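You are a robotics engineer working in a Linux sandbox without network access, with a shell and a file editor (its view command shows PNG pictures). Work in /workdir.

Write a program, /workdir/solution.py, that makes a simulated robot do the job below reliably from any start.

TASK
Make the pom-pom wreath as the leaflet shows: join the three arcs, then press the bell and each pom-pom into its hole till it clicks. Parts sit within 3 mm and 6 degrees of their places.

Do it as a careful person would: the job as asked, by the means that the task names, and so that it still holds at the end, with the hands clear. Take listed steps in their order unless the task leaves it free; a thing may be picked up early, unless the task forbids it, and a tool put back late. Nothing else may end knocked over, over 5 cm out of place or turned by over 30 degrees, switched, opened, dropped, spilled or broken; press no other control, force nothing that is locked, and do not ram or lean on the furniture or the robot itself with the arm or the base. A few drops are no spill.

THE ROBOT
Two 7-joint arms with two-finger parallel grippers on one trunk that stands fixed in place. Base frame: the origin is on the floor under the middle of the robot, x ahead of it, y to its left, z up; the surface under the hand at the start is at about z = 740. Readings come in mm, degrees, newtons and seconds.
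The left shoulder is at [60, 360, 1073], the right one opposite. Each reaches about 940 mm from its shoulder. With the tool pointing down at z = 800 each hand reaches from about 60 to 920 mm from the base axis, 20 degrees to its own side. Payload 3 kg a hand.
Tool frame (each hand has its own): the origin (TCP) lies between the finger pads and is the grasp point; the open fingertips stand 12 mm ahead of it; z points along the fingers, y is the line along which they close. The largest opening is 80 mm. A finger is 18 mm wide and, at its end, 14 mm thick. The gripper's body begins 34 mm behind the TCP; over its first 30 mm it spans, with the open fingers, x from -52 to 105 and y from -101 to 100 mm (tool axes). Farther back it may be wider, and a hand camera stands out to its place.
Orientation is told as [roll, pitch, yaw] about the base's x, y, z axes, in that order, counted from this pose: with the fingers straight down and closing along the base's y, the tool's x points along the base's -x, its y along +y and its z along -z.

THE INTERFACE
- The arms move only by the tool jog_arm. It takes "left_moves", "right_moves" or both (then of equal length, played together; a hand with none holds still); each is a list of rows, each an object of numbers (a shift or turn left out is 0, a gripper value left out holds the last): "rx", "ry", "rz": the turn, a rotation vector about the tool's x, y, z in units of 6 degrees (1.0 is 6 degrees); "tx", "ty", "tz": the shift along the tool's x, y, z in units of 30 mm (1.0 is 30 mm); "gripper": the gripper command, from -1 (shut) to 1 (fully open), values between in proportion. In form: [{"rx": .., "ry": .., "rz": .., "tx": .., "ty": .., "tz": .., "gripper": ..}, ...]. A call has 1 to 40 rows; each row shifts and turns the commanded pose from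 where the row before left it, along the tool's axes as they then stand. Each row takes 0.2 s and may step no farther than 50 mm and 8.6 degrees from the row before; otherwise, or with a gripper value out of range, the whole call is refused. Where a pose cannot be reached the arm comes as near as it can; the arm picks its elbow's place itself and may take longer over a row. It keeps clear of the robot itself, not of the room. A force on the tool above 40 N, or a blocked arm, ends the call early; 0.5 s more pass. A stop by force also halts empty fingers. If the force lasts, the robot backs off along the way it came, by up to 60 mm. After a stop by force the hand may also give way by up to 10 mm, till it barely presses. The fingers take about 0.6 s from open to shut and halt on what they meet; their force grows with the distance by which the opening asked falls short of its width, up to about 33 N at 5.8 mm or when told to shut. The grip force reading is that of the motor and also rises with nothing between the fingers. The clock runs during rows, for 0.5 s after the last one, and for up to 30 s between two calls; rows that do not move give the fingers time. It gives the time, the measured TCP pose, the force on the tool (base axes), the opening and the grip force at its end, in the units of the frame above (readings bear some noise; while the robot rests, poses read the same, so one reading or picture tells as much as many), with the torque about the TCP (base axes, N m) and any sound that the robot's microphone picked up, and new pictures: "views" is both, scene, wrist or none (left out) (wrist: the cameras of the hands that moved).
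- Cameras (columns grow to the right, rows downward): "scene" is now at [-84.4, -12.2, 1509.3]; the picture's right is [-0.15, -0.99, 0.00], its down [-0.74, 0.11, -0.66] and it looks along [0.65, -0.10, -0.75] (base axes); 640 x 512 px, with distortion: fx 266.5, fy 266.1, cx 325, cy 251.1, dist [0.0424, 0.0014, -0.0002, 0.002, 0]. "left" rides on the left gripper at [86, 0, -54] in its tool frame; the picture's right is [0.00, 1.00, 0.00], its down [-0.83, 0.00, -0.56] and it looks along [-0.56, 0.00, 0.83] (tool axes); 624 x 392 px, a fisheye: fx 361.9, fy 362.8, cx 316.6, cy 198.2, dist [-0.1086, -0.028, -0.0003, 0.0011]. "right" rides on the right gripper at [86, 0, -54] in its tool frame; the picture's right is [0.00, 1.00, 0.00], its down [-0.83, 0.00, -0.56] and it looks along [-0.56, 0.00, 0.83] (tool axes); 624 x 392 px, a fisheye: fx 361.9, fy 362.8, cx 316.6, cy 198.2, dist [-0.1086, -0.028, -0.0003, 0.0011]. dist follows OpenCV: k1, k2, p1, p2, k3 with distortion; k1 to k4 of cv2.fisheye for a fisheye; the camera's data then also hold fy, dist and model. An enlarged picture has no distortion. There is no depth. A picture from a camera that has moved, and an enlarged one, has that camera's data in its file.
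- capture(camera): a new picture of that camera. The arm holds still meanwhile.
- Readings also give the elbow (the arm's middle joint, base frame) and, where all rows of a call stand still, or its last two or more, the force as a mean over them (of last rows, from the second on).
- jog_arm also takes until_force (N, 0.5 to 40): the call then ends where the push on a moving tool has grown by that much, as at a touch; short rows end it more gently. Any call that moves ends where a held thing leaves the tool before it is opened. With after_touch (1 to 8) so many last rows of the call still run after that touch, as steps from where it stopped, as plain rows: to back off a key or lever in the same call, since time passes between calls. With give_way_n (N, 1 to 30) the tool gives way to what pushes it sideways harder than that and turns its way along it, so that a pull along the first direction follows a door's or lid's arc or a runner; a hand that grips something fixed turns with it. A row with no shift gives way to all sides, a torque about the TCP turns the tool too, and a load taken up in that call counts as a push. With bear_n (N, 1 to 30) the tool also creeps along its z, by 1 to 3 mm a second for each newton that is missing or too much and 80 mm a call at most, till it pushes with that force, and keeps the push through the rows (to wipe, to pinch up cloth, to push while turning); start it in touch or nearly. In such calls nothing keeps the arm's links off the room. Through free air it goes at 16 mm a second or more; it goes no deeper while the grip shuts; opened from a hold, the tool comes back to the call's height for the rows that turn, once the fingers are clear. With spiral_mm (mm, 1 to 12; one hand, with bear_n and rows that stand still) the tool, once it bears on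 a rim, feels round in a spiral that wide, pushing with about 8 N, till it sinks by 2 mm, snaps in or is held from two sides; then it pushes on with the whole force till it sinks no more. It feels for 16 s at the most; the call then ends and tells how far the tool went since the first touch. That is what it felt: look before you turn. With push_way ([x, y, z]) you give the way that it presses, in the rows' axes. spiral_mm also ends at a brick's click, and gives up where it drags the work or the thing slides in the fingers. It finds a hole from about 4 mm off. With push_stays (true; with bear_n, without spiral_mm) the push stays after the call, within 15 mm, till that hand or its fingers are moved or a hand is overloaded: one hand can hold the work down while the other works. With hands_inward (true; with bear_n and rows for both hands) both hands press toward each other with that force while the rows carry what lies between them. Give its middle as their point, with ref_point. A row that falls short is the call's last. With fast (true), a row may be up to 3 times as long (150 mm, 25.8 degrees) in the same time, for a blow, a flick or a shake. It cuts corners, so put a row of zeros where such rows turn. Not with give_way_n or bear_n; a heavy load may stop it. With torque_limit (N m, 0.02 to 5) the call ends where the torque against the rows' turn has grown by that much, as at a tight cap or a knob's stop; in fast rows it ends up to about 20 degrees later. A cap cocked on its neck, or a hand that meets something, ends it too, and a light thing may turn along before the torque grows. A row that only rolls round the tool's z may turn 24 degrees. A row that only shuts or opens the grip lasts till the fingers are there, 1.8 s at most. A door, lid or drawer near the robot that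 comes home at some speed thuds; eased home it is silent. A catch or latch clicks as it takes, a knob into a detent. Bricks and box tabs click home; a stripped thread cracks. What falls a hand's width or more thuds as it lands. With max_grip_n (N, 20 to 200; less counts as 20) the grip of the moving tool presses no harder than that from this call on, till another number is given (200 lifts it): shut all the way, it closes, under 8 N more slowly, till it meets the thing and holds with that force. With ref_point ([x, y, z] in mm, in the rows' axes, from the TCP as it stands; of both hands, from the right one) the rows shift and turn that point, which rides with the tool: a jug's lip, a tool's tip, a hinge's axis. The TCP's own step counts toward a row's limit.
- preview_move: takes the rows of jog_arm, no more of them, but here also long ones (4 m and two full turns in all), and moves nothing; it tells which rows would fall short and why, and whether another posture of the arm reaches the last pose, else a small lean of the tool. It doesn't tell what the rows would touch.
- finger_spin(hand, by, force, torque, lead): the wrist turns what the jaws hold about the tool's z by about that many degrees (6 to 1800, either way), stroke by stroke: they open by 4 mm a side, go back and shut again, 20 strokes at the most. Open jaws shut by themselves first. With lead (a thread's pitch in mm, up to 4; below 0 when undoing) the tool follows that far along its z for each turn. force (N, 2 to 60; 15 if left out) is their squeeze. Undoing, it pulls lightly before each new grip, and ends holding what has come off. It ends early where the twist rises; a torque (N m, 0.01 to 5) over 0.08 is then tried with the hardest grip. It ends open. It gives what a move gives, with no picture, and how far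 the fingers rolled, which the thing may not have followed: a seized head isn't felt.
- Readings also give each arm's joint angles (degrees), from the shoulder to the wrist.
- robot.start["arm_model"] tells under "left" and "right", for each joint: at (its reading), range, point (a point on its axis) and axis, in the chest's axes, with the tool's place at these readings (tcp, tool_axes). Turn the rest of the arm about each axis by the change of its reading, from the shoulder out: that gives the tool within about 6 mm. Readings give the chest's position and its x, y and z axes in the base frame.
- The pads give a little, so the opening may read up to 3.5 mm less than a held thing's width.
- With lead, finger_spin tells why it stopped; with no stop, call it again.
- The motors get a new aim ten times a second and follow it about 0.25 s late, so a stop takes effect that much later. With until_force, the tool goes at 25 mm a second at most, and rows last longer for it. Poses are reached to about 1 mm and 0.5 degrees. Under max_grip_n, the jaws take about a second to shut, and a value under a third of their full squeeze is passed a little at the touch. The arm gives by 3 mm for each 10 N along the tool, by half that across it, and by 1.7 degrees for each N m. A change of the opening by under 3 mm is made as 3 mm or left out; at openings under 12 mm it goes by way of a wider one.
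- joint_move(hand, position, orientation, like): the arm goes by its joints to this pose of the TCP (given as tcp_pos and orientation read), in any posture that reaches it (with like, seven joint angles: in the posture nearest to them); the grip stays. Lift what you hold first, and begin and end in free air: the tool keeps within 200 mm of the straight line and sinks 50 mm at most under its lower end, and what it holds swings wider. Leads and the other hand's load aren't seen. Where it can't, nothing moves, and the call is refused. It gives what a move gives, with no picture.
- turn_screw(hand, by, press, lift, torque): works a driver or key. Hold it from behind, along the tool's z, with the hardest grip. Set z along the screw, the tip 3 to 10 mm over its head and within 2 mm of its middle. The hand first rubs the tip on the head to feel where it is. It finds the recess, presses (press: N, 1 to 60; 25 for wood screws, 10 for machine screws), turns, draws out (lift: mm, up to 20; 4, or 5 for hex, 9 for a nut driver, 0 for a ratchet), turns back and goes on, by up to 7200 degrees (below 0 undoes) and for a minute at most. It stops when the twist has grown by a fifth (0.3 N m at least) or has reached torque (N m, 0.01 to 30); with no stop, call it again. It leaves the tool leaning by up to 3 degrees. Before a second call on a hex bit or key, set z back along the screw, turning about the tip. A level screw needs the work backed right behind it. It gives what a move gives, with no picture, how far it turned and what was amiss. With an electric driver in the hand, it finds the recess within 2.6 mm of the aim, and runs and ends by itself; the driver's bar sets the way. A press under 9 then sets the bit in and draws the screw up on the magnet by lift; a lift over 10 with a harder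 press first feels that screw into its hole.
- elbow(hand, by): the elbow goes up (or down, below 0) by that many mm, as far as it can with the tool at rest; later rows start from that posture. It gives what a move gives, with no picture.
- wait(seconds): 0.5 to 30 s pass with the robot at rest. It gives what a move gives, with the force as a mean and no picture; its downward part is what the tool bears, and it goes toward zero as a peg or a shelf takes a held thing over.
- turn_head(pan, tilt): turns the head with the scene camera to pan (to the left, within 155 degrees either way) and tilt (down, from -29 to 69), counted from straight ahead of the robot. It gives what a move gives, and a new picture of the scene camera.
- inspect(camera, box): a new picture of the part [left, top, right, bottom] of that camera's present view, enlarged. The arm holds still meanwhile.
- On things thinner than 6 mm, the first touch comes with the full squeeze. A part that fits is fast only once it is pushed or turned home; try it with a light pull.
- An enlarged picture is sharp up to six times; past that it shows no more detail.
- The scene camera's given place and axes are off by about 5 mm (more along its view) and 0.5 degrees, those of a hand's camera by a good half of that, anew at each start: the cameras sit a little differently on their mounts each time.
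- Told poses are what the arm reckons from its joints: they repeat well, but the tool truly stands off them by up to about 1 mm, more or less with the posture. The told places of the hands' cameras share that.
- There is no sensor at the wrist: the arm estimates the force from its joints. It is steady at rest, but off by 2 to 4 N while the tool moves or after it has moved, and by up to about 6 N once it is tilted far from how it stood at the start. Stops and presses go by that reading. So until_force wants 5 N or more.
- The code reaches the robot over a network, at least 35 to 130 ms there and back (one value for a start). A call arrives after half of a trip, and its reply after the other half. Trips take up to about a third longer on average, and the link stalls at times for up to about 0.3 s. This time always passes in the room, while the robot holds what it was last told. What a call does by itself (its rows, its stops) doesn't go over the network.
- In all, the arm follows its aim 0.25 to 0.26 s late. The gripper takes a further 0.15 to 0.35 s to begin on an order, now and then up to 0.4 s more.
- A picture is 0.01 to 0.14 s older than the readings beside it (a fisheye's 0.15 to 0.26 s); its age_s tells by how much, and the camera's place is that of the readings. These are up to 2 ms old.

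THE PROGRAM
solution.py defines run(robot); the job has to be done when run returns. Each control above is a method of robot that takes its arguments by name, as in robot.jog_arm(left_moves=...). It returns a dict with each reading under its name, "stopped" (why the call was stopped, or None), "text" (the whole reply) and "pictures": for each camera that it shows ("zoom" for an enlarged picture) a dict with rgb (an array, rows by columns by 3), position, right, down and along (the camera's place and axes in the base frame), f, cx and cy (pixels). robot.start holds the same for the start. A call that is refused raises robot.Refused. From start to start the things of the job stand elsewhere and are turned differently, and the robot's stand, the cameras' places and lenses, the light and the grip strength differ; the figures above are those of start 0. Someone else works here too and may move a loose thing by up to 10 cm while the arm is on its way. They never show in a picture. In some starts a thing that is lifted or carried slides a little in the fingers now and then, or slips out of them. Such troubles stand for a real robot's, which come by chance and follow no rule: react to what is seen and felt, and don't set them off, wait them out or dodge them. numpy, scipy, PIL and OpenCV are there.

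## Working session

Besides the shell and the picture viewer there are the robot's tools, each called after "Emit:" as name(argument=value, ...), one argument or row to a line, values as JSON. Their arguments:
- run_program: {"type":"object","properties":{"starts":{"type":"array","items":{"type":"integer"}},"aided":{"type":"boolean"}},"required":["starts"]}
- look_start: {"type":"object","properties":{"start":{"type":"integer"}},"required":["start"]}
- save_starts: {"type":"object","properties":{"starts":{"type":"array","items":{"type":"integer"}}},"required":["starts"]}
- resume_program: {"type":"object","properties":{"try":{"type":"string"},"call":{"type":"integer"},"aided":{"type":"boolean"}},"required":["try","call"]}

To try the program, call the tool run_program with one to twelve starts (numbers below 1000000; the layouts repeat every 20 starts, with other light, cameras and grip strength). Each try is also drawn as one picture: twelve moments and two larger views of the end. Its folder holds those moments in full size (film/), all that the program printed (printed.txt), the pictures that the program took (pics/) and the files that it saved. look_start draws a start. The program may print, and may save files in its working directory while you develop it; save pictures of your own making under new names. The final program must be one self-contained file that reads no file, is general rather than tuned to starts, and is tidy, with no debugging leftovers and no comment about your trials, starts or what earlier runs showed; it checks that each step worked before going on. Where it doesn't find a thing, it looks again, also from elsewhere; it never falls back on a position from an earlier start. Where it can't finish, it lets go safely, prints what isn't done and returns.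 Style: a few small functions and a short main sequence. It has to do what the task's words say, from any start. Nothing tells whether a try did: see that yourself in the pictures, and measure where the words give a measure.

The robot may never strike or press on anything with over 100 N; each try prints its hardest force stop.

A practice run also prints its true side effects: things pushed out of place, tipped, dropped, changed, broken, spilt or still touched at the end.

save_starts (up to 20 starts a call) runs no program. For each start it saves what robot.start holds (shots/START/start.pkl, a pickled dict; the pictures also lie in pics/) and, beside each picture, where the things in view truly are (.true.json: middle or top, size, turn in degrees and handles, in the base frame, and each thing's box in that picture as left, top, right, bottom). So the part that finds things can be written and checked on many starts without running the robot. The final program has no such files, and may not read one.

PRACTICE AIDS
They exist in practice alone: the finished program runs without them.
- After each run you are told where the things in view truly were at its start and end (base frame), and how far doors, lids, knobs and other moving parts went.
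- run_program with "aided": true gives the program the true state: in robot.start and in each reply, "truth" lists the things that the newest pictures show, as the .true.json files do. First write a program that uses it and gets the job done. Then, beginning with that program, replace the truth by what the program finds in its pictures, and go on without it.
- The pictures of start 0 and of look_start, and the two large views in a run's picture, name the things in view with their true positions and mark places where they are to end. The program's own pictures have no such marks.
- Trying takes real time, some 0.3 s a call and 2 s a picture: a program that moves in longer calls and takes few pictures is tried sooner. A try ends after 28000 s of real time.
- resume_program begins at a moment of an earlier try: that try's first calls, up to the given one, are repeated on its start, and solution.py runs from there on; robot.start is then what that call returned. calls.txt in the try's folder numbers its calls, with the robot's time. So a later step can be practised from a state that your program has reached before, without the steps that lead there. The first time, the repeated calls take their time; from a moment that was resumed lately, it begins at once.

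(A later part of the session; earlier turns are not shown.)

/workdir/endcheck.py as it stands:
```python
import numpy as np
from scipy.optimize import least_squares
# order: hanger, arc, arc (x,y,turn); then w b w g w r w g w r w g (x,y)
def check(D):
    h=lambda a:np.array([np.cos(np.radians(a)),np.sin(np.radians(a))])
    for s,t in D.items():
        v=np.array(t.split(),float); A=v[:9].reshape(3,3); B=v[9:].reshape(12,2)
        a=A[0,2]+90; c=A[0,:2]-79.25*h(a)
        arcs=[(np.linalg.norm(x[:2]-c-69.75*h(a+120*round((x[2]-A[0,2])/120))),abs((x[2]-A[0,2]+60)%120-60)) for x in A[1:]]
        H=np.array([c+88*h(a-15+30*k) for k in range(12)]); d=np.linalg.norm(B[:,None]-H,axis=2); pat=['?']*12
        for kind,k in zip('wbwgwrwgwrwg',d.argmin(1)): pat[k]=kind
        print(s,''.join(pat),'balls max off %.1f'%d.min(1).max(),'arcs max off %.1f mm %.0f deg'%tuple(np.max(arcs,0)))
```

View /workdir/runs/052_start138/film.png

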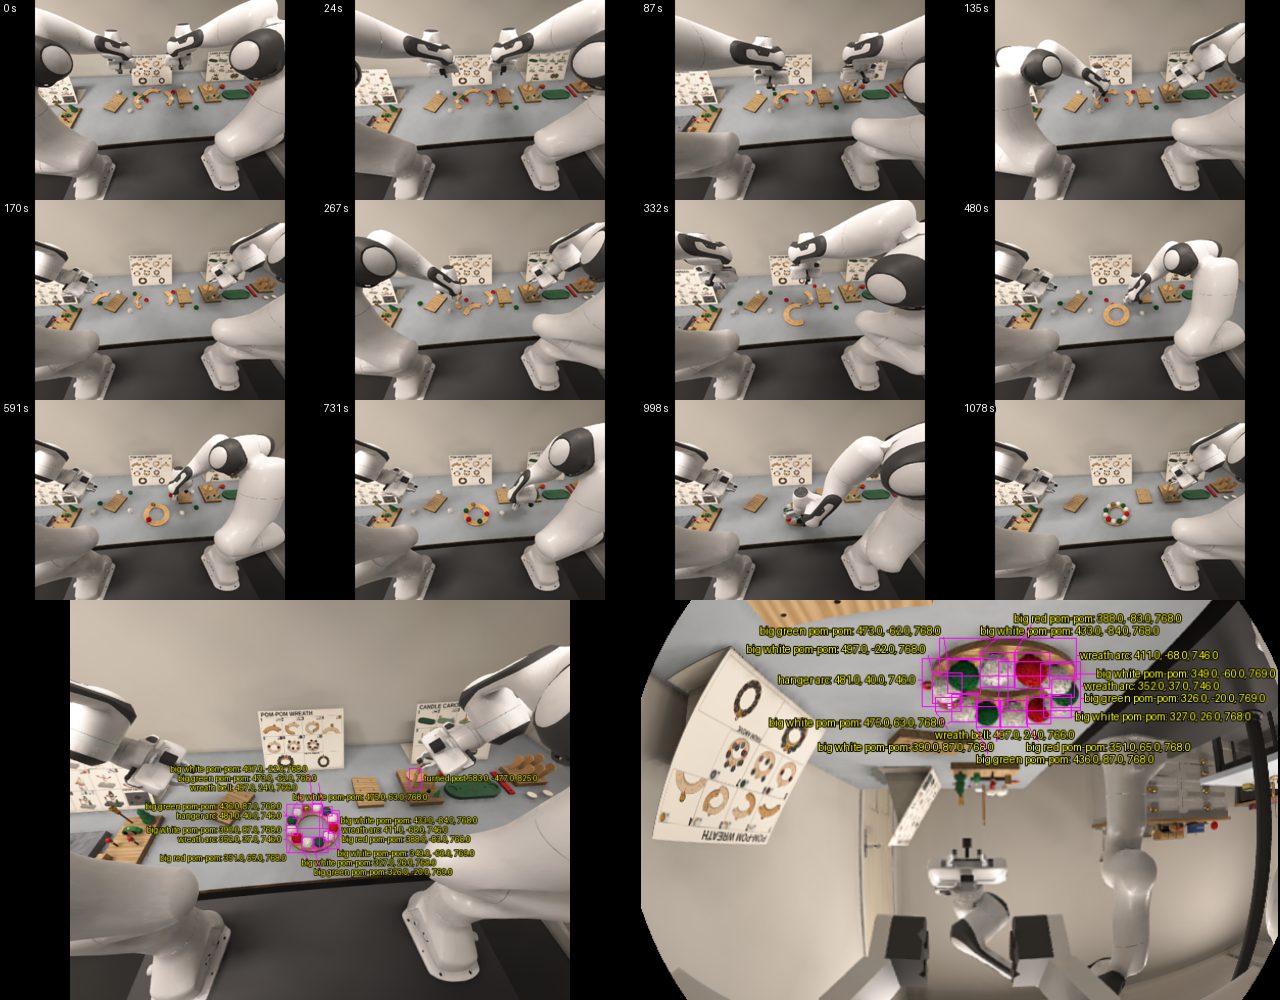

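Emit:
run_program(
  starts=[140,141,142,143,144,145,146,147],
)

```text
start 140: the program ran to its end; ended at 954 s after 489 calls; force stops 0; side effects: none; picture: runs/053_start140/film.png
truly, at the start (base frame, mm): hanger arc middle [728.0, -17.0, 746.0], turned -73.0 degrees; wreath arc middle [468.0, -3.0, 746.0], turned 3.0 degrees; wreath arc middle [648.0, -185.0, 746.0], turned -179.0 degrees; big white pom-pom middle [539.0, 131.0, 760.0], turned -111.0 degrees; wreath bell middle [669.0, -192.0, 770.0], turned 21.0 degrees; big white pom-pom middle [743.0, 109.0, 760.0], turned 103.0 degrees; big green pom-pom middle [809.0, -313.0, 760.0], turned -179.0 degrees; big white pom-pom middle [767.0, -227.0, 760.0], turned -42.0 degrees; big red pom-pom middle [815.0, 50.0, 757.0], turned -101.0 degrees; big white pom-pom middle [887.0, 324.0, 757.0], turned 143.0 degrees; big green pom-pom middle [665.0, -14.0, 760.0], turned -37.0 degrees; big white pom-pom middle [566.0, -433.0, 760.0], turned -121.0 degrees; big red pom-pom middle [682.0, -241.0, 757.0], turned 106.0 degrees; big white pom-pom middle [798.0, -401.0, 760.0], turned -160.0 degrees; big green pom-pom middle [634.0, -80.0, 760.0], turned -160.0 degrees; pom-pom block middle [656.0, -329.0, 751.0], turned -91.0 degrees
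truly, at the end (base frame, mm): hanger arc middle [435.0, -124.0, 746.0], turned -179.0 degrees; wreath arc middle [493.0, -9.0, 746.0], turned -59.0 degrees; wreath arc middle [372.0, -12.0, 746.0], turned 61.0 degrees; big white pom-pom middle [457.0, -130.0, 768.0], turned -167.0 degrees; wreath bell middle [413.0, -131.0, 766.0], turned -82.0 degrees; big white pom-pom middle [519.0, -66.0, 768.0], turned 77.0 degrees; big green pom-pom middle [348.0, -70.0, 768.0], turned 106.0 degrees; big white pom-pom middle [347.0, -24.0, 768.0], turned -103.0 degrees; big red pom-pom middle [370.0, 16.0, 768.0], turned -83.0 degrees; big white pom-pom middle [373.0, -110.0, 768.0], turned -66.0 degrees; big green pom-pom middle [454.0, 40.0, 768.0], turned -29.0 degrees; big white pom-pom middle [409.0, 39.0, 768.0], turned 124.0 degrees; big red pom-pom middle [518.0, -21.0, 768.0], turned -59.0 degrees; big white pom-pom middle [494.0, 18.0, 768.0], turned -44.0 degrees; big green pom-pom middle [497.0, -106.0, 768.0], turned -135.0 degrees; turned post middle [633.0, -527.0, 825.0], turned -90.0 degrees
The wreath is made.

start 141: the program ran to its end; ended at 898 s after 475 calls; force stops 0; side effects: none; picture: runs/053_start141/film.png
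truly, at the start (base frame, mm): hanger arc middle [676.0, -109.0, 746.0], turned -75.0 degrees; wreath arc middle [531.0, 29.0, 746.0], turned 21.0 degrees; wreath arc middle [600.0, -281.0, 746.0], turned 175.0 degrees; big white pom-pom middle [620.0, 111.0, 760.0], turned 162.0 degrees; wreath bell middle [628.0, -533.0, 758.0], turned 123.0 degrees; big white pom-pom middle [425.0, -45.0, 760.0], turned 72.0 degrees; big green pom-pom middle [538.0, -556.0, 760.0], turned -151.0 degrees; big white pom-pom middle [436.0, -292.0, 760.0], turned -159.0 degrees; big red pom-pom middle [749.0, -45.0, 757.0], turned 64.0 degrees; big white pom-pom middle [626.0, -33.0, 772.0], turned 103.0 degrees; big green pom-pom middle [350.0, 96.0, 757.0], turned 76.0 degrees; big white pom-pom middle [752.0, -479.0, 760.0], turned -17.0 degrees; big red pom-pom middle [721.0, -402.0, 760.0], turned 13.0 degrees; big white pom-pom middle [649.0, -296.0, 772.0], turned 21.0 degrees; big green pom-pom middle [556.0, -145.0, 760.0], turned -118.0 degrees; leaflet middle [872.0, -103.0, 873.0], turned -88.0 degrees
truly, at the end (base frame, mm): hanger arc middle [413.0, -163.0, 746.0], turned -180.0 degrees; wreath arc middle [472.0, -50.0, 746.0], turned -60.0 degrees; wreath arc middle [352.0, -51.0, 746.0], turned 60.0 degrees; big white pom-pom middle [327.0, -63.0, 768.0], turned 63.0 degrees; wreath bell middle [389.0, -170.0, 766.0], turned -15.0 degrees; big white pom-pom middle [435.0, -170.0, 768.0], turned 12.0 degrees; big green pom-pom middle [327.0, -108.0, 768.0], turned -95.0 degrees; big white pom-pom middle [497.0, -107.0, 768.0], turned -104.0 degrees; big red pom-pom middle [349.0, -23.0, 768.0], turned 88.0 degrees; big white pom-pom middle [474.0, -23.0,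 768.0], turned -61.0 degrees; big green pom-pom middle [434.0, 0.0, 768.0], turned 177.0 degrees; big white pom-pom middle [389.0, 0.0, 768.0], turned -165.0 degrees; big red pom-pom middle [497.0, -62.0, 768.0], turned -75.0 degrees; big white pom-pom middle [350.0, -148.0, 768.0], turned -10.0 degrees; big green pom-pom middle [474.0, -147.0, 768.0], turned -139.0 degrees; tall fir tree middle [490.0, 520.0, 798.0], turned -90.0 degrees
The wreath is made.

start 142: the program ran to its end; ended at 1176 s after 654 calls; force stops 0; side effects: none; picture: runs/053_start142/film.png
truly, at the start (base frame, mm): hanger arc middle [671.0, -9.0, 746.0], turned 1.0 degrees; wreath arc middle [599.0, 152.0, 746.0], turned -4.0 degrees; wreath arc middle [584.0, -126.0, 746.0], turned -178.0 degrees; big white pom-pom middle [370.0, 274.0, 757.0], turned -161.0 degrees; wreath bell middle [725.0, -345.0, 758.0], turned 148.0 degrees; big white pom-pom middle [519.0, -17.0, 757.0], turned 108.0 degrees; big green pom-pom middle [563.0, -384.0, 760.0], turned 165.0 degrees; big white pom-pom middle [668.0, -185.0, 761.0], turned 140.0 degrees; big red pom-pom middle [722.0, 189.0, 760.0], turned 34.0 degrees; big white pom-pom middle [621.0, 174.0, 772.0], turned -3.0 degrees; big green pom-pom middle [573.0, 57.0, 757.0], turned 14.0 degrees; big white pom-pom middle [733.0, -280.0, 760.0], turned 36.0 degrees; big red pom-pom middle [453.0, -157.0, 760.0], turned 171.0 degrees; big white pom-pom middle [598.0, -183.0, 757.0], turned 115.0 degrees; big green pom-pom middle [546.0, 425.0, 760.0], turned -23.0 degrees; pom-pom block middle [492.0, 299.0, 751.0], turned -95.0 degrees
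truly, at the end (base frame, mm): hanger arc middle [477.0, 38.0, 746.0], turned -58.0 degrees; wreath arc middle [350.0, 28.0, 746.0], turned 62.0 degrees; wreath arc middle [414.0, -73.0, 746.0], turned -178.0 degrees; big white pom-pom middle [351.0, -69.0, 768.0], turned -178.0 degrees; wreath bell middle [495.0, 22.0, 766.0], turned -76.0 degrees; big white pom-pom middle [471.0, 61.0, 768.0], turned -175.0 degrees; big green pom-pom middle [431.0, 82.0, 768.0], turned 0.0 degrees; big white pom-pom middle [437.0, -88.0, 768.0], turned -179.0 degrees; big red pom-pom middle [392.0, -90.0, 768.0], turned 154.0 degrees; big white pom-pom middle [325.0, 15.0, 768.0], turned 63.0 degrees; big green pom-pom middle [327.0, -30.0, 768.0], turned 2.0 degrees; big white pom-pom middle [497.0, -23.0, 768.0], turned -117.0 degrees; big red pom-pom middle [347.0, 56.0, 768.0], turned -134.0 degrees; big white pom-pom middle [385.0, 80.0, 768.0], turned -148.0 degrees; big green pom-pom middle [476.0, -64.0, 768.0], turned 41.0 degrees; turned post middle [583.0, -477.0, 825.0], turned -90.0 degrees
Setback: the peg does not find its hole.
Setback: the arm was stopped: stopped in row 10 (right hand): the held thing left the tool; the commanded pose is now the measured one.
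The wreath is made.

start 143: the program ran to its end; ended at 987 s after 514 calls; force stops 0; side effects: none; picture: runs/053_start143/film.png
truly, at the start (base frame, mm): hanger arc middle [672.0, -16.0, 746.0], turned -50.0 degrees; wreath arc middle [413.0, -30.0, 746.0], turned -19.0 degrees; wreath arc middle [584.0, -226.0, 746.0], turned -178.0 degrees; big white pom-pom middle [465.0, 94.0, 760.0], turned -149.0 degrees; wreath bell middle [709.0, -316.0, 763.0], turned 31.0 degrees; big white pom-pom middle [595.0, -109.0, 760.0], turned -125.0 degrees; big green pom-pom middle [706.0, -274.0, 760.0], turned -80.0 degrees; big white pom-pom middle [745.0, -238.0, 760.0], turned -159.0 degrees; big red pom-pom middle [730.0, 275.0, 760.0], turned -7.0 degrees; big white pom-pom middle [766.0, 184.0, 760.0], turned -100.0 degrees; big green pom-pom middle [561.0, 360.0, 760.0], turned -81.0 degrees; big white pom-pom middle [721.0, -426.0, 760.0], turned 10.0 degrees; big red pom-pom middle [439.0, -306.0, 760.0], turned -123.0 degrees; big white pom-pom middle [560.0, -259.0, 772.0], turned -28.0 degrees; big green pom-pom middle [375.0, -136.0, 757.0], turned 70.0 degrees; pom-pom block middle [581.0, -371.0, 751.0], turned -92.0 degrees
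truly, at the end (base frame, mm): hanger arc middle [411.0, -183.0, 746.0], turned 178.0 degrees; wreath arc middle [475.0, -72.0, 746.0], turned -62.0 degrees; wreath arc middle [355.0, -68.0, 746.0], turned 58.0 degrees; big white pom-pom middle [433.0, -191.0, 768.0], turned -168.0 degrees; wreath bell middle [388.0, -189.0, 766.0], turned -92.0 degrees; big white pom-pom middle [330.0, -79.0, 768.0], turned 151.0 degrees; big green pom-pom middle [328.0, -124.0, 768.0], turned 119.0 degrees; big white pom-pom middle [394.0, -19.0, 768.0], turned -167.0 degrees; big red pom-pom middle [354.0, -40.0, 768.0], turned 41.0 degrees; big white pom-pom middle [349.0, -165.0, 768.0], turned 119.0 degrees; big green pom-pom middle [440.0, -21.0, 768.0], turned -32.0 degrees; big white pom-pom middle [478.0, -45.0, 768.0], turned -47.0 degrees; big red pom-pom middle [500.0, -85.0, 768.0], turned -78.0 degrees; big white pom-pom middle [498.0, -131.0, 768.0], turned -114.0 degrees; big green pom-pom middle [474.0, -169.0, 768.0], turned 103.0 degrees; tall fir tree middle [490.0, 570.0, 798.0], turned -90.0 degrees
Setback: the white pom-pom is not where it was seen.
The wreath is made.

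start 144: the program ran to its end; ended at 919 s after 494 calls; force stops 0; side effects: none; picture: runs/053_start144/film.png
truly, at the start (base frame, mm): hanger arc middle [656.0, -89.0, 746.0], turned -55.0 degrees; wreath arc middle [510.0, -8.0, 746.0], turned 22.0 degrees; wreath arc middle [668.0, -281.0, 746.0], turned 176.0 degrees; big white pom-pom middle [450.0, -35.0, 772.0], turned 115.0 degrees; wreath bell middle [594.0, -315.0, 758.0], turned -40.0 degrees; big white pom-pom middle [538.0, -44.0, 760.0], turned 17.0 degrees; big green pom-pom middle [489.0, -533.0, 760.0], turned 153.0 degrees; big white pom-pom middle [724.0, -509.0, 760.0], turned 77.0 degrees; big red pom-pom middle [573.0, 289.0, 757.0], turned 74.0 degrees; big white pom-pom middle [588.0, 23.0, 772.0], turned -79.0 degrees; big green pom-pom middle [599.0, 316.0, 760.0], turned 69.0 degrees; big white pom-pom middle [655.0, -531.0, 760.0], turned 8.0 degrees; big red pom-pom middle [766.0, -411.0, 760.0], turned -96.0 degrees; big white pom-pom middle [463.0, -396.0, 760.0], turned 179.0 degrees; big green pom-pom middle [673.0, -160.0, 772.0], turned -149.0 degrees; pom-pom block middle [595.0, -420.0, 751.0], turned -90.0 degrees
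truly, at the end (base frame, mm): hanger arc middle [342.0, -2.0, 746.0], turned 60.0 degrees; wreath arc middle [411.0, -109.0, 746.0], turned -179.0 degrees; wreath arc middle [470.0, -5.0, 746.0], turned -59.0 degrees; big white pom-pom middle [473.0, 23.0, 768.0], turned -31.0 degrees; wreath bell middle [348.0, 21.0, 766.0], turned -150.0 degrees; big white pom-pom middle [349.0, -103.0, 768.0], turned -30.0 degrees; big green pom-pom middle [473.0, -102.0, 768.0], turned -137.0 degrees; big white pom-pom middle [496.0, -62.0, 768.0], turned -105.0 degrees; big red pom-pom middle [388.0, -125.0, 768.0], turned 176.0 degrees; big white pom-pom middle [434.0, -124.0, 768.0], turned 31.0 degrees; big green pom-pom middle [325.0, -64.0, 768.0], turned 85.0 degrees; big white pom-pom middle [387.0, 44.0, 768.0], turned -160.0 degrees; big red pom-pom middle [495.0, -16.0, 768.0], turned -72.0 degrees; big white pom-pom middle [325.0, -18.0, 768.0], turned -106.0 degrees; big green pom-pom middle [433.0, 46.0, 768.0], turned -2.0 degrees; tall fir tree middle [490.0, 520.0, 798.0], turned -90.0 degrees
The wreath is made.

start 145: the program ran to its end; ended at 974 s after 510 calls; force stops 0; side effects: none; picture: runs/053_start145/film.png
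truly, at the start (base frame, mm): hanger arc middle [666.0, -111.0, 746.0], turned -74.0 degrees; wreath arc middle [553.0, 12.0, 746.0], turned 3.0 degrees; wreath arc middle [571.0, -285.0, 746.0], turned -173.0 degrees; big white pom-pom middle [761.0, 78.0, 757.0], turned 123.0 degrees; wreath bell middle [703.0, -426.0, 760.0], turned -22.0 degrees; big white pom-pom middle [551.0, -76.0, 757.0], turned 44.0 degrees; big green pom-pom middle [740.0, -480.0, 760.0], turned -11.0 degrees; big white pom-pom middle [446.0, -365.0, 760.0], turned -142.0 degrees; big red pom-pom middle [541.0, 261.0, 760.0], turned 157.0 degrees; big white pom-pom middle [666.0, 257.0, 760.0], turned 28.0 degrees; big green pom-pom middle [469.0, 66.0, 760.0], turned -168.0 degrees; big white pom-pom middle [632.0, -569.0, 757.0], turned 37.0 degrees; big red pom-pom middle [544.0, -551.0, 760.0], turned -144.0 degrees; big white pom-pom middle [744.0, -323.0, 760.0], turned -42.0 degrees; big green pom-pom middle [750.0, 31.0, 760.0], turned -141.0 degrees; pom-pom block middle [595.0, -420.0, 751.0], turned -90.0 degrees
truly, at the end (base frame, mm): hanger arc middle [347.0, -63.0, 746.0], turned 59.0 degrees; wreath arc middle [475.0, -69.0, 746.0], turned -61.0 degrees; wreath arc middle [413.0, -173.0, 746.0], turned 179.0 degrees; big white pom-pom middle [393.0, -17.0, 768.0], turned -171.0 degrees; wreath bell middle [353.0, -40.0, 766.0], turned -115.0 degrees; big white pom-pom middle [477.0, -41.0, 768.0], turned 17.0 degrees; big green pom-pom middle [475.0, -167.0, 768.0], turned -136.0 degrees; big white pom-pom middle [330.0, -78.0, 768.0], turned -108.0 degrees; big red pom-pom middle [390.0, -188.0, 768.0], turned 163.0 degrees; big white pom-pom middle [351.0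, -165.0, 768.0], turned 146.0 degrees; big green pom-pom middle [329.0, -124.0, 768.0], turned -76.0 degrees; big white pom-pom middle [499.0, -126.0, 768.0], turned 29.0 degrees; big red pom-pom middle [500.0, -81.0, 768.0], turned -70.0 degrees; big white pom-pom middle [435.0, -189.0, 768.0], turned -170.0 degrees; big green pom-pom middle [438.0, -19.0, 768.0], turned -153.0 degrees; tall fir tree middle [490.0, 520.0, 798.0], turned -90.0 degrees
The wreath is made.

start 146: the program ran to its end; ended at 949 s after 488 calls; force stops 0; side effects: none; picture: runs/053_start146/film.png
truly, at the start (base frame, mm): hanger arc middle [637.0, -77.0, 746.0], turned -164.0 degrees; wreath arc middle [622.0, 76.0, 746.0], turned 0.0 degrees; wreath arc middle [584.0, -226.0, 746.0], turned -178.0 degrees; big white pom-pom middle [442.0, 277.0, 760.0], turned 136.0 degrees; wreath bell middle [663.0, -292.0, 754.0], turned 44.0 degrees; big white pom-pom middle [746.0, 115.0, 760.0], turned -77.0 degrees; big green pom-pom middle [460.0, -241.0, 760.0], turned -134.0 degrees; big white pom-pom middle [467.0, -361.0, 760.0], turned 176.0 degrees; big red pom-pom middle [523.0, 318.0, 760.0], turned -171.0 degrees; big white pom-pom middle [759.0, 240.0, 760.0], turned 144.0 degrees; big green pom-pom middle [680.0, 53.0, 772.0], turned 109.0 degrees; big white pom-pom middle [657.0, -484.0, 760.0], turned -173.0 degrees; big red pom-pom middle [738.0, -271.0, 760.0], turned 107.0 degrees; big white pom-pom middle [734.0, -459.0, 760.0], turned 156.0 degrees; big green pom-pom middle [469.0, -101.0, 760.0], turned 27.0 degrees; pom-pom block middle [595.0, 210.0, 751.0], turned -90.0 degrees
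truly, at the end (base frame, mm): hanger arc middle [479.0, 3.0, 746.0], turned -60.0 degrees; wreath arc middle [350.0, -2.0, 746.0], turned 60.0 degrees; wreath arc middle [411.0, -106.0, 746.0], turned 180.0 degrees; big white pom-pom middle [473.0, 25.0, 768.0], turned 134.0 degrees; wreath bell middle [496.0, -14.0, 766.0], turned 61.0 degrees; big white pom-pom middle [496.0, -59.0, 768.0], turned 76.0 degrees; big green pom-pom middle [326.0, -59.0, 768.0], turned -75.0 degrees; big white pom-pom middle [388.0, 48.0, 768.0], turned -167.0 degrees; big red pom-pom middle [348.0, 26.0, 768.0], turned 44.0 degrees; big white pom-pom middle [349.0, -99.0, 768.0], turned 135.0 degrees; big green pom-pom middle [473.0, -99.0, 768.0], turned 58.0 degrees; big white pom-pom middle [433.0, -122.0, 768.0], turned -179.0 degrees; big red pom-pom middle [388.0, -122.0, 768.0], turned -9.0 degrees; big white pom-pom middle [326.0, -14.0, 768.0], turned -105.0 degrees; big green pom-pom middle [434.0, 48.0, 768.0], turned -30.0 degrees; tall fir tree middle [490.0, 570.0, 798.0], turned -90.0 degrees
The wreath is made.

start 147: the program ran to its end; ended at 959 s after 504 calls; force stops 0; side effects: none; picture: runs/053_start147/film.png
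truly, at the start (base frame, mm): hanger arc middle [692.0, 148.0, 746.0], turned -74.0 degrees; wreath arc middle [511.0, 142.0, 746.0], turned 74.0 degrees; wreath arc middle [583.0, -27.0, 746.0], turned -179.0 degrees; big white pom-pom middle [645.0, 337.0, 760.0], turned 44.0 degrees; wreath bell middle [741.0, -239.0, 758.0], turned 141.0 degrees; big white pom-pom middle [739.0, 173.0, 757.0], turned 29.0 degrees; big green pom-pom middle [566.0, -278.0, 760.0], turned 61.0 degrees; big white pom-pom middle [605.0, -78.0, 764.0], turned -88.0 degrees; big red pom-pom middle [590.0, 507.0, 760.0], turned -30.0 degrees; big white pom-pom middle [694.0, 258.0, 760.0], turned 154.0 degrees; big green pom-pom middle [619.0, 193.0, 763.0], turned -23.0 degrees; big white pom-pom middle [444.0, -196.0, 760.0], turned -4.0 degrees; big red pom-pom middle [485.0, -283.0, 760.0], turned 161.0 degrees; big white pom-pom middle [744.0, -81.0, 760.0], turned 94.0 degrees; big green pom-pom middle [457.0, 467.0, 760.0], turned -6.0 degrees; pom-pom block middle [595.0, -170.0, 751.0], turned -90.0 degrees
truly, at the end (base frame, mm): hanger arc middle [340.0, 146.0, 746.0], turned 61.0 degrees; wreath arc middle [411.0, 39.0, 746.0], turned -179.0 degrees; wreath arc middle [469.0, 145.0, 746.0], turned -59.0 degrees; big white pom-pom middle [495.0, 88.0, 768.0], turned 92.0 degrees; wreath bell middle [346.0, 170.0, 766.0], turned -136.0 degrees; big white pom-pom middle [470.0, 173.0, 768.0], turned 94.0 degrees; big green pom-pom middle [431.0, 194.0, 768.0], turned -16.0 degrees; big white pom-pom middle [348.0, 45.0, 768.0], turned 155.0 degrees; big red pom-pom middle [494.0, 133.0, 768.0], turned 109.0 degrees; big white pom-pom middle [434.0, 24.0, 768.0],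 turned 15.0 degrees; big green pom-pom middle [325.0, 84.0, 768.0], turned -22.0 degrees; big white pom-pom middle [324.0, 130.0, 768.0], turned -104.0 degrees; big red pom-pom middle [388.0, 23.0, 768.0], turned -15.0 degrees; big white pom-pom middle [385.0, 193.0, 768.0], turned 179.0 degrees; big green pom-pom middle [473.0, 48.0, 768.0], turned 46.0 degrees; turned post middle [583.0, -377.0, 825.0], turned -90.0 degrees
The wreath is made.
```

```bash
cd /workdir && python3 - <<'E'
from endcheck import check
check({
140:"435 -124 -179 493 -9 -59 372 -12 61 457 -130 413 -131 519 -66 348 -70 347 -24 370 16 373 -110 454 40 409 39 518 -21 494 18 497 -106",
141:"413 -163 -180 472 -50 -60 352 -51 60 327 -63 389 -170 435 -170 327 -108 497 -107 349 -23 474 -23 434 0 389 0 497 -62 350 -148 474 -147",
142:"477 38 -58 350 28 62 414 -73 -178 351 -69 495 22 471 61 431 82 437 -88 392 -90 325 15 327 -30 497 -23 347 56 385 80 476 -64",
143:"411 -183 178 475 -72 -62 355 -68 58 433 -191 388 -189 330 -79 328 -124 394 -19 354 -40 349 -165 440 -21 478 -45 500 -85 498 -131 474 -169",
144:"342 -2 60 411 -109 -179 470 -5 -59 473 23 348 21 349 -103 473 -102 496 -62 388 -125 434 -124 325 -64 387 44 495 -16 325 -18 433 46",
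145:"347 -63 59 475 -69 -61 413 -173 179 393 -17 353 -40 477 -41 475 -167 330 -78 390 -188 351 -165 329 -124 499 -126 500 -81 435 -189 438 -19",
146:"479 3 -60 350 -2 60 411 -106 180 473 25 496 -14 496 -59 326 -59 388 48 348 26 349 -99 473 -99 433 -122 388 -122 326 -14 434 48",
147:"340 146 61 411 39 -179 469 145 -59 495 88 346 170 470 173 431 194 348 45 494 133 434 24 325 84 324 130 388 23 385 193 473 48"})
E
cmp solution.py final_052.py && echo same; grep -n -E "#.*(start|trial|run |earlier)" solution.py; grep -n "print(" solution.py; tail -22 solution.py
```

```text
140 bwgwrwgwrwgw balls max off 2.0 arcs max off 1.2 mm 0 deg
141 bwgwrwgwrwgw balls max off 2.3 arcs max off 2.2 mm 0 deg
142 bwgwrwgwrwgw balls max off 2.0 arcs max off 1.9 mm 0 deg
143 bwgwrwgwrwgw balls max off 1.6 arcs max off 1.2 mm 0 deg
144 bwgwrwgwrwgw balls max off 2.9 arcs max off 2.4 mm 1 deg
145 bwgwrwgwrwgw balls max off 2.1 arcs max off 1.4 mm 0 deg
146 bwgwrwgwrwgw balls max off 0.9 arcs max off 0.7 mm 0 deg
147 bwgwrwgwrwgw balls max off 2.2 arcs max off 1.5 mm 0 deg
same
437:def footprint(outlines, shape=MAP_SHAPE):
450:        inside = footprint([outline_of(middle, angle)], (2 * reach + 1,) * 2)
460:        inside = footprint([outline_of(place, best_angle[cell])])
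566:        heights[footprint(self.blocks)] = BLOCK_TOP
569:                covered = footprint([arc.outline()] + [arc.loop()] * arc.has_loop)
597:    hidden = footprint([ball.outline(2) for ball in balls] + [arc.outline() for arc in perched])
601:    wood = closed(is_wood(*low[:2]) & ~red, 4) & ~footprint(scene.blocks)
605:        wood &= ~grown(footprint([scene.ring.outline()]), 2)
641:    known = (scene.wood_heights() > TABLE) | footprint(ball.outline(2) for ball in scene.balls + scene.seated())
1193:    clearance = depth_in((scene.fixed <= TABLE) & ~footprint(scene.blocks))
1731:    print("Not done: " + "; ".join(undone) + "." if undone else "The wreath is made.")
1742:            print(f"Setback: {setback}.")

def report(scene):
    undone = ["the arcs are not all joined"] * (scene.ring is None or scene.ring.count < 3)
    undone += [f"hole {k} lacks its {NAME[kind]}" for kind, k in scene.open_holes()]
    print("Not done: " + "; ".join(undone) + "." if undone else "The wreath is made.")


def run(robot):
    rig, scene, setbacks = Rig(robot), Scene(), []
    while scene.open_holes() and setbacks.count(progress(scene)) < PATIENCE:
        try:
            stand_clear(rig, scene)
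            survey(rig, scene, 35 * heading(140.0 * len(setbacks)) * bool(setbacks))
            assemble(rig, scene)
        except (Setback, ValueError) as setback:  # the latter from a fit that has nothing to go on
            print(f"Setback: {setback}.")
            setbacks.append(progress(scene))
    for _ in range(3):
        with suppress(Setback):
            stand_clear(rig, scene)
            break
    report(scene)
```

View /workdir/runs/053_start142/film.png

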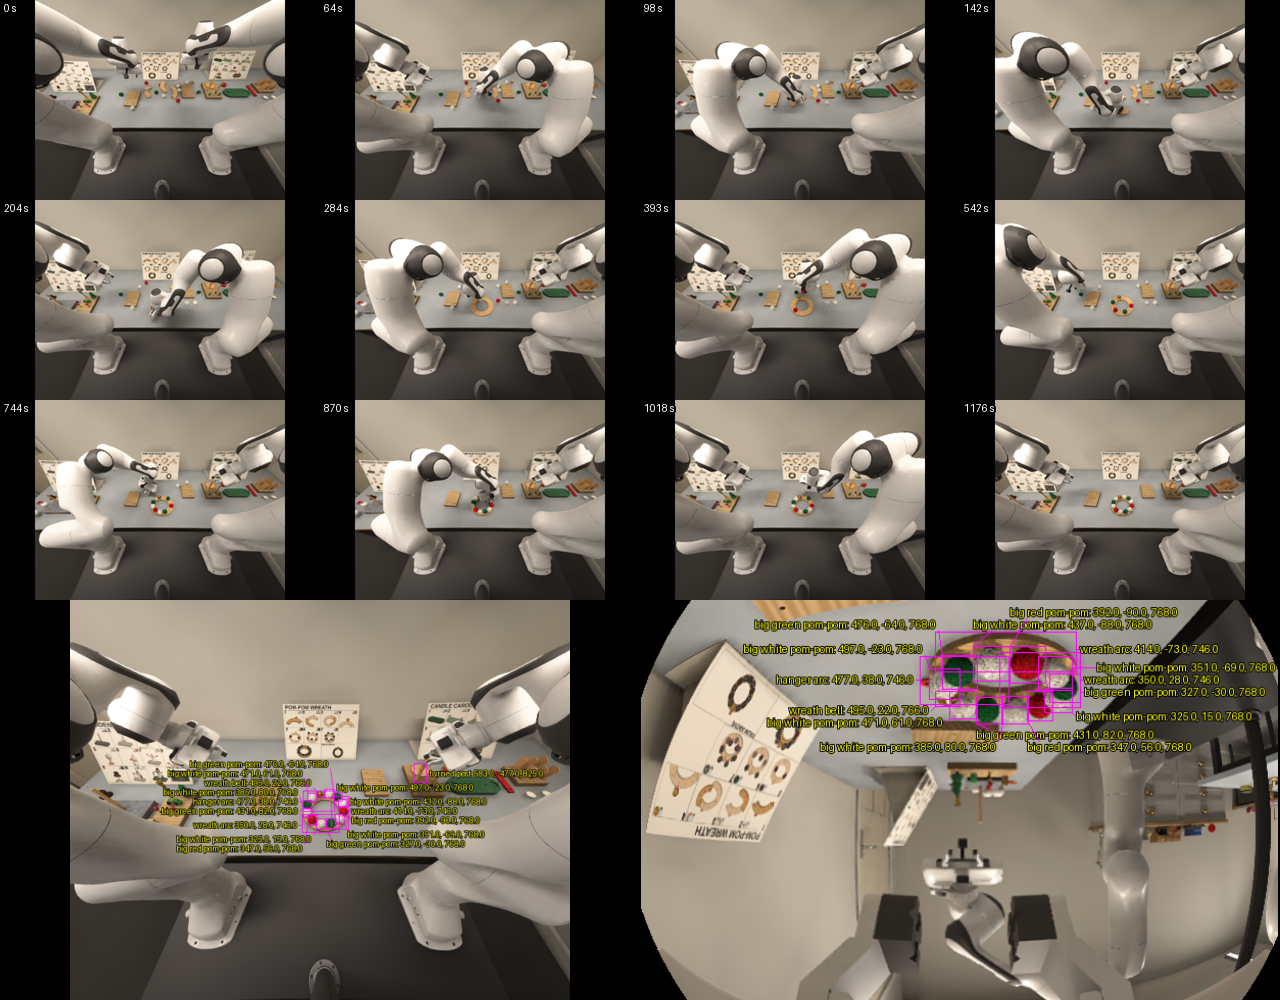

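```bash
cd /workdir && cmp solution.py final_052.py && echo "same as tested build" && python -c "import ast,sys; ast.parse(open('solution.py').read()); print('parses')" && wc -l solution.py && grep -nE "open\(|truth|pickle|imwrite|\.save\(" solution.py || true
```

```text
same as tested build
parses
1748 solution.py
```

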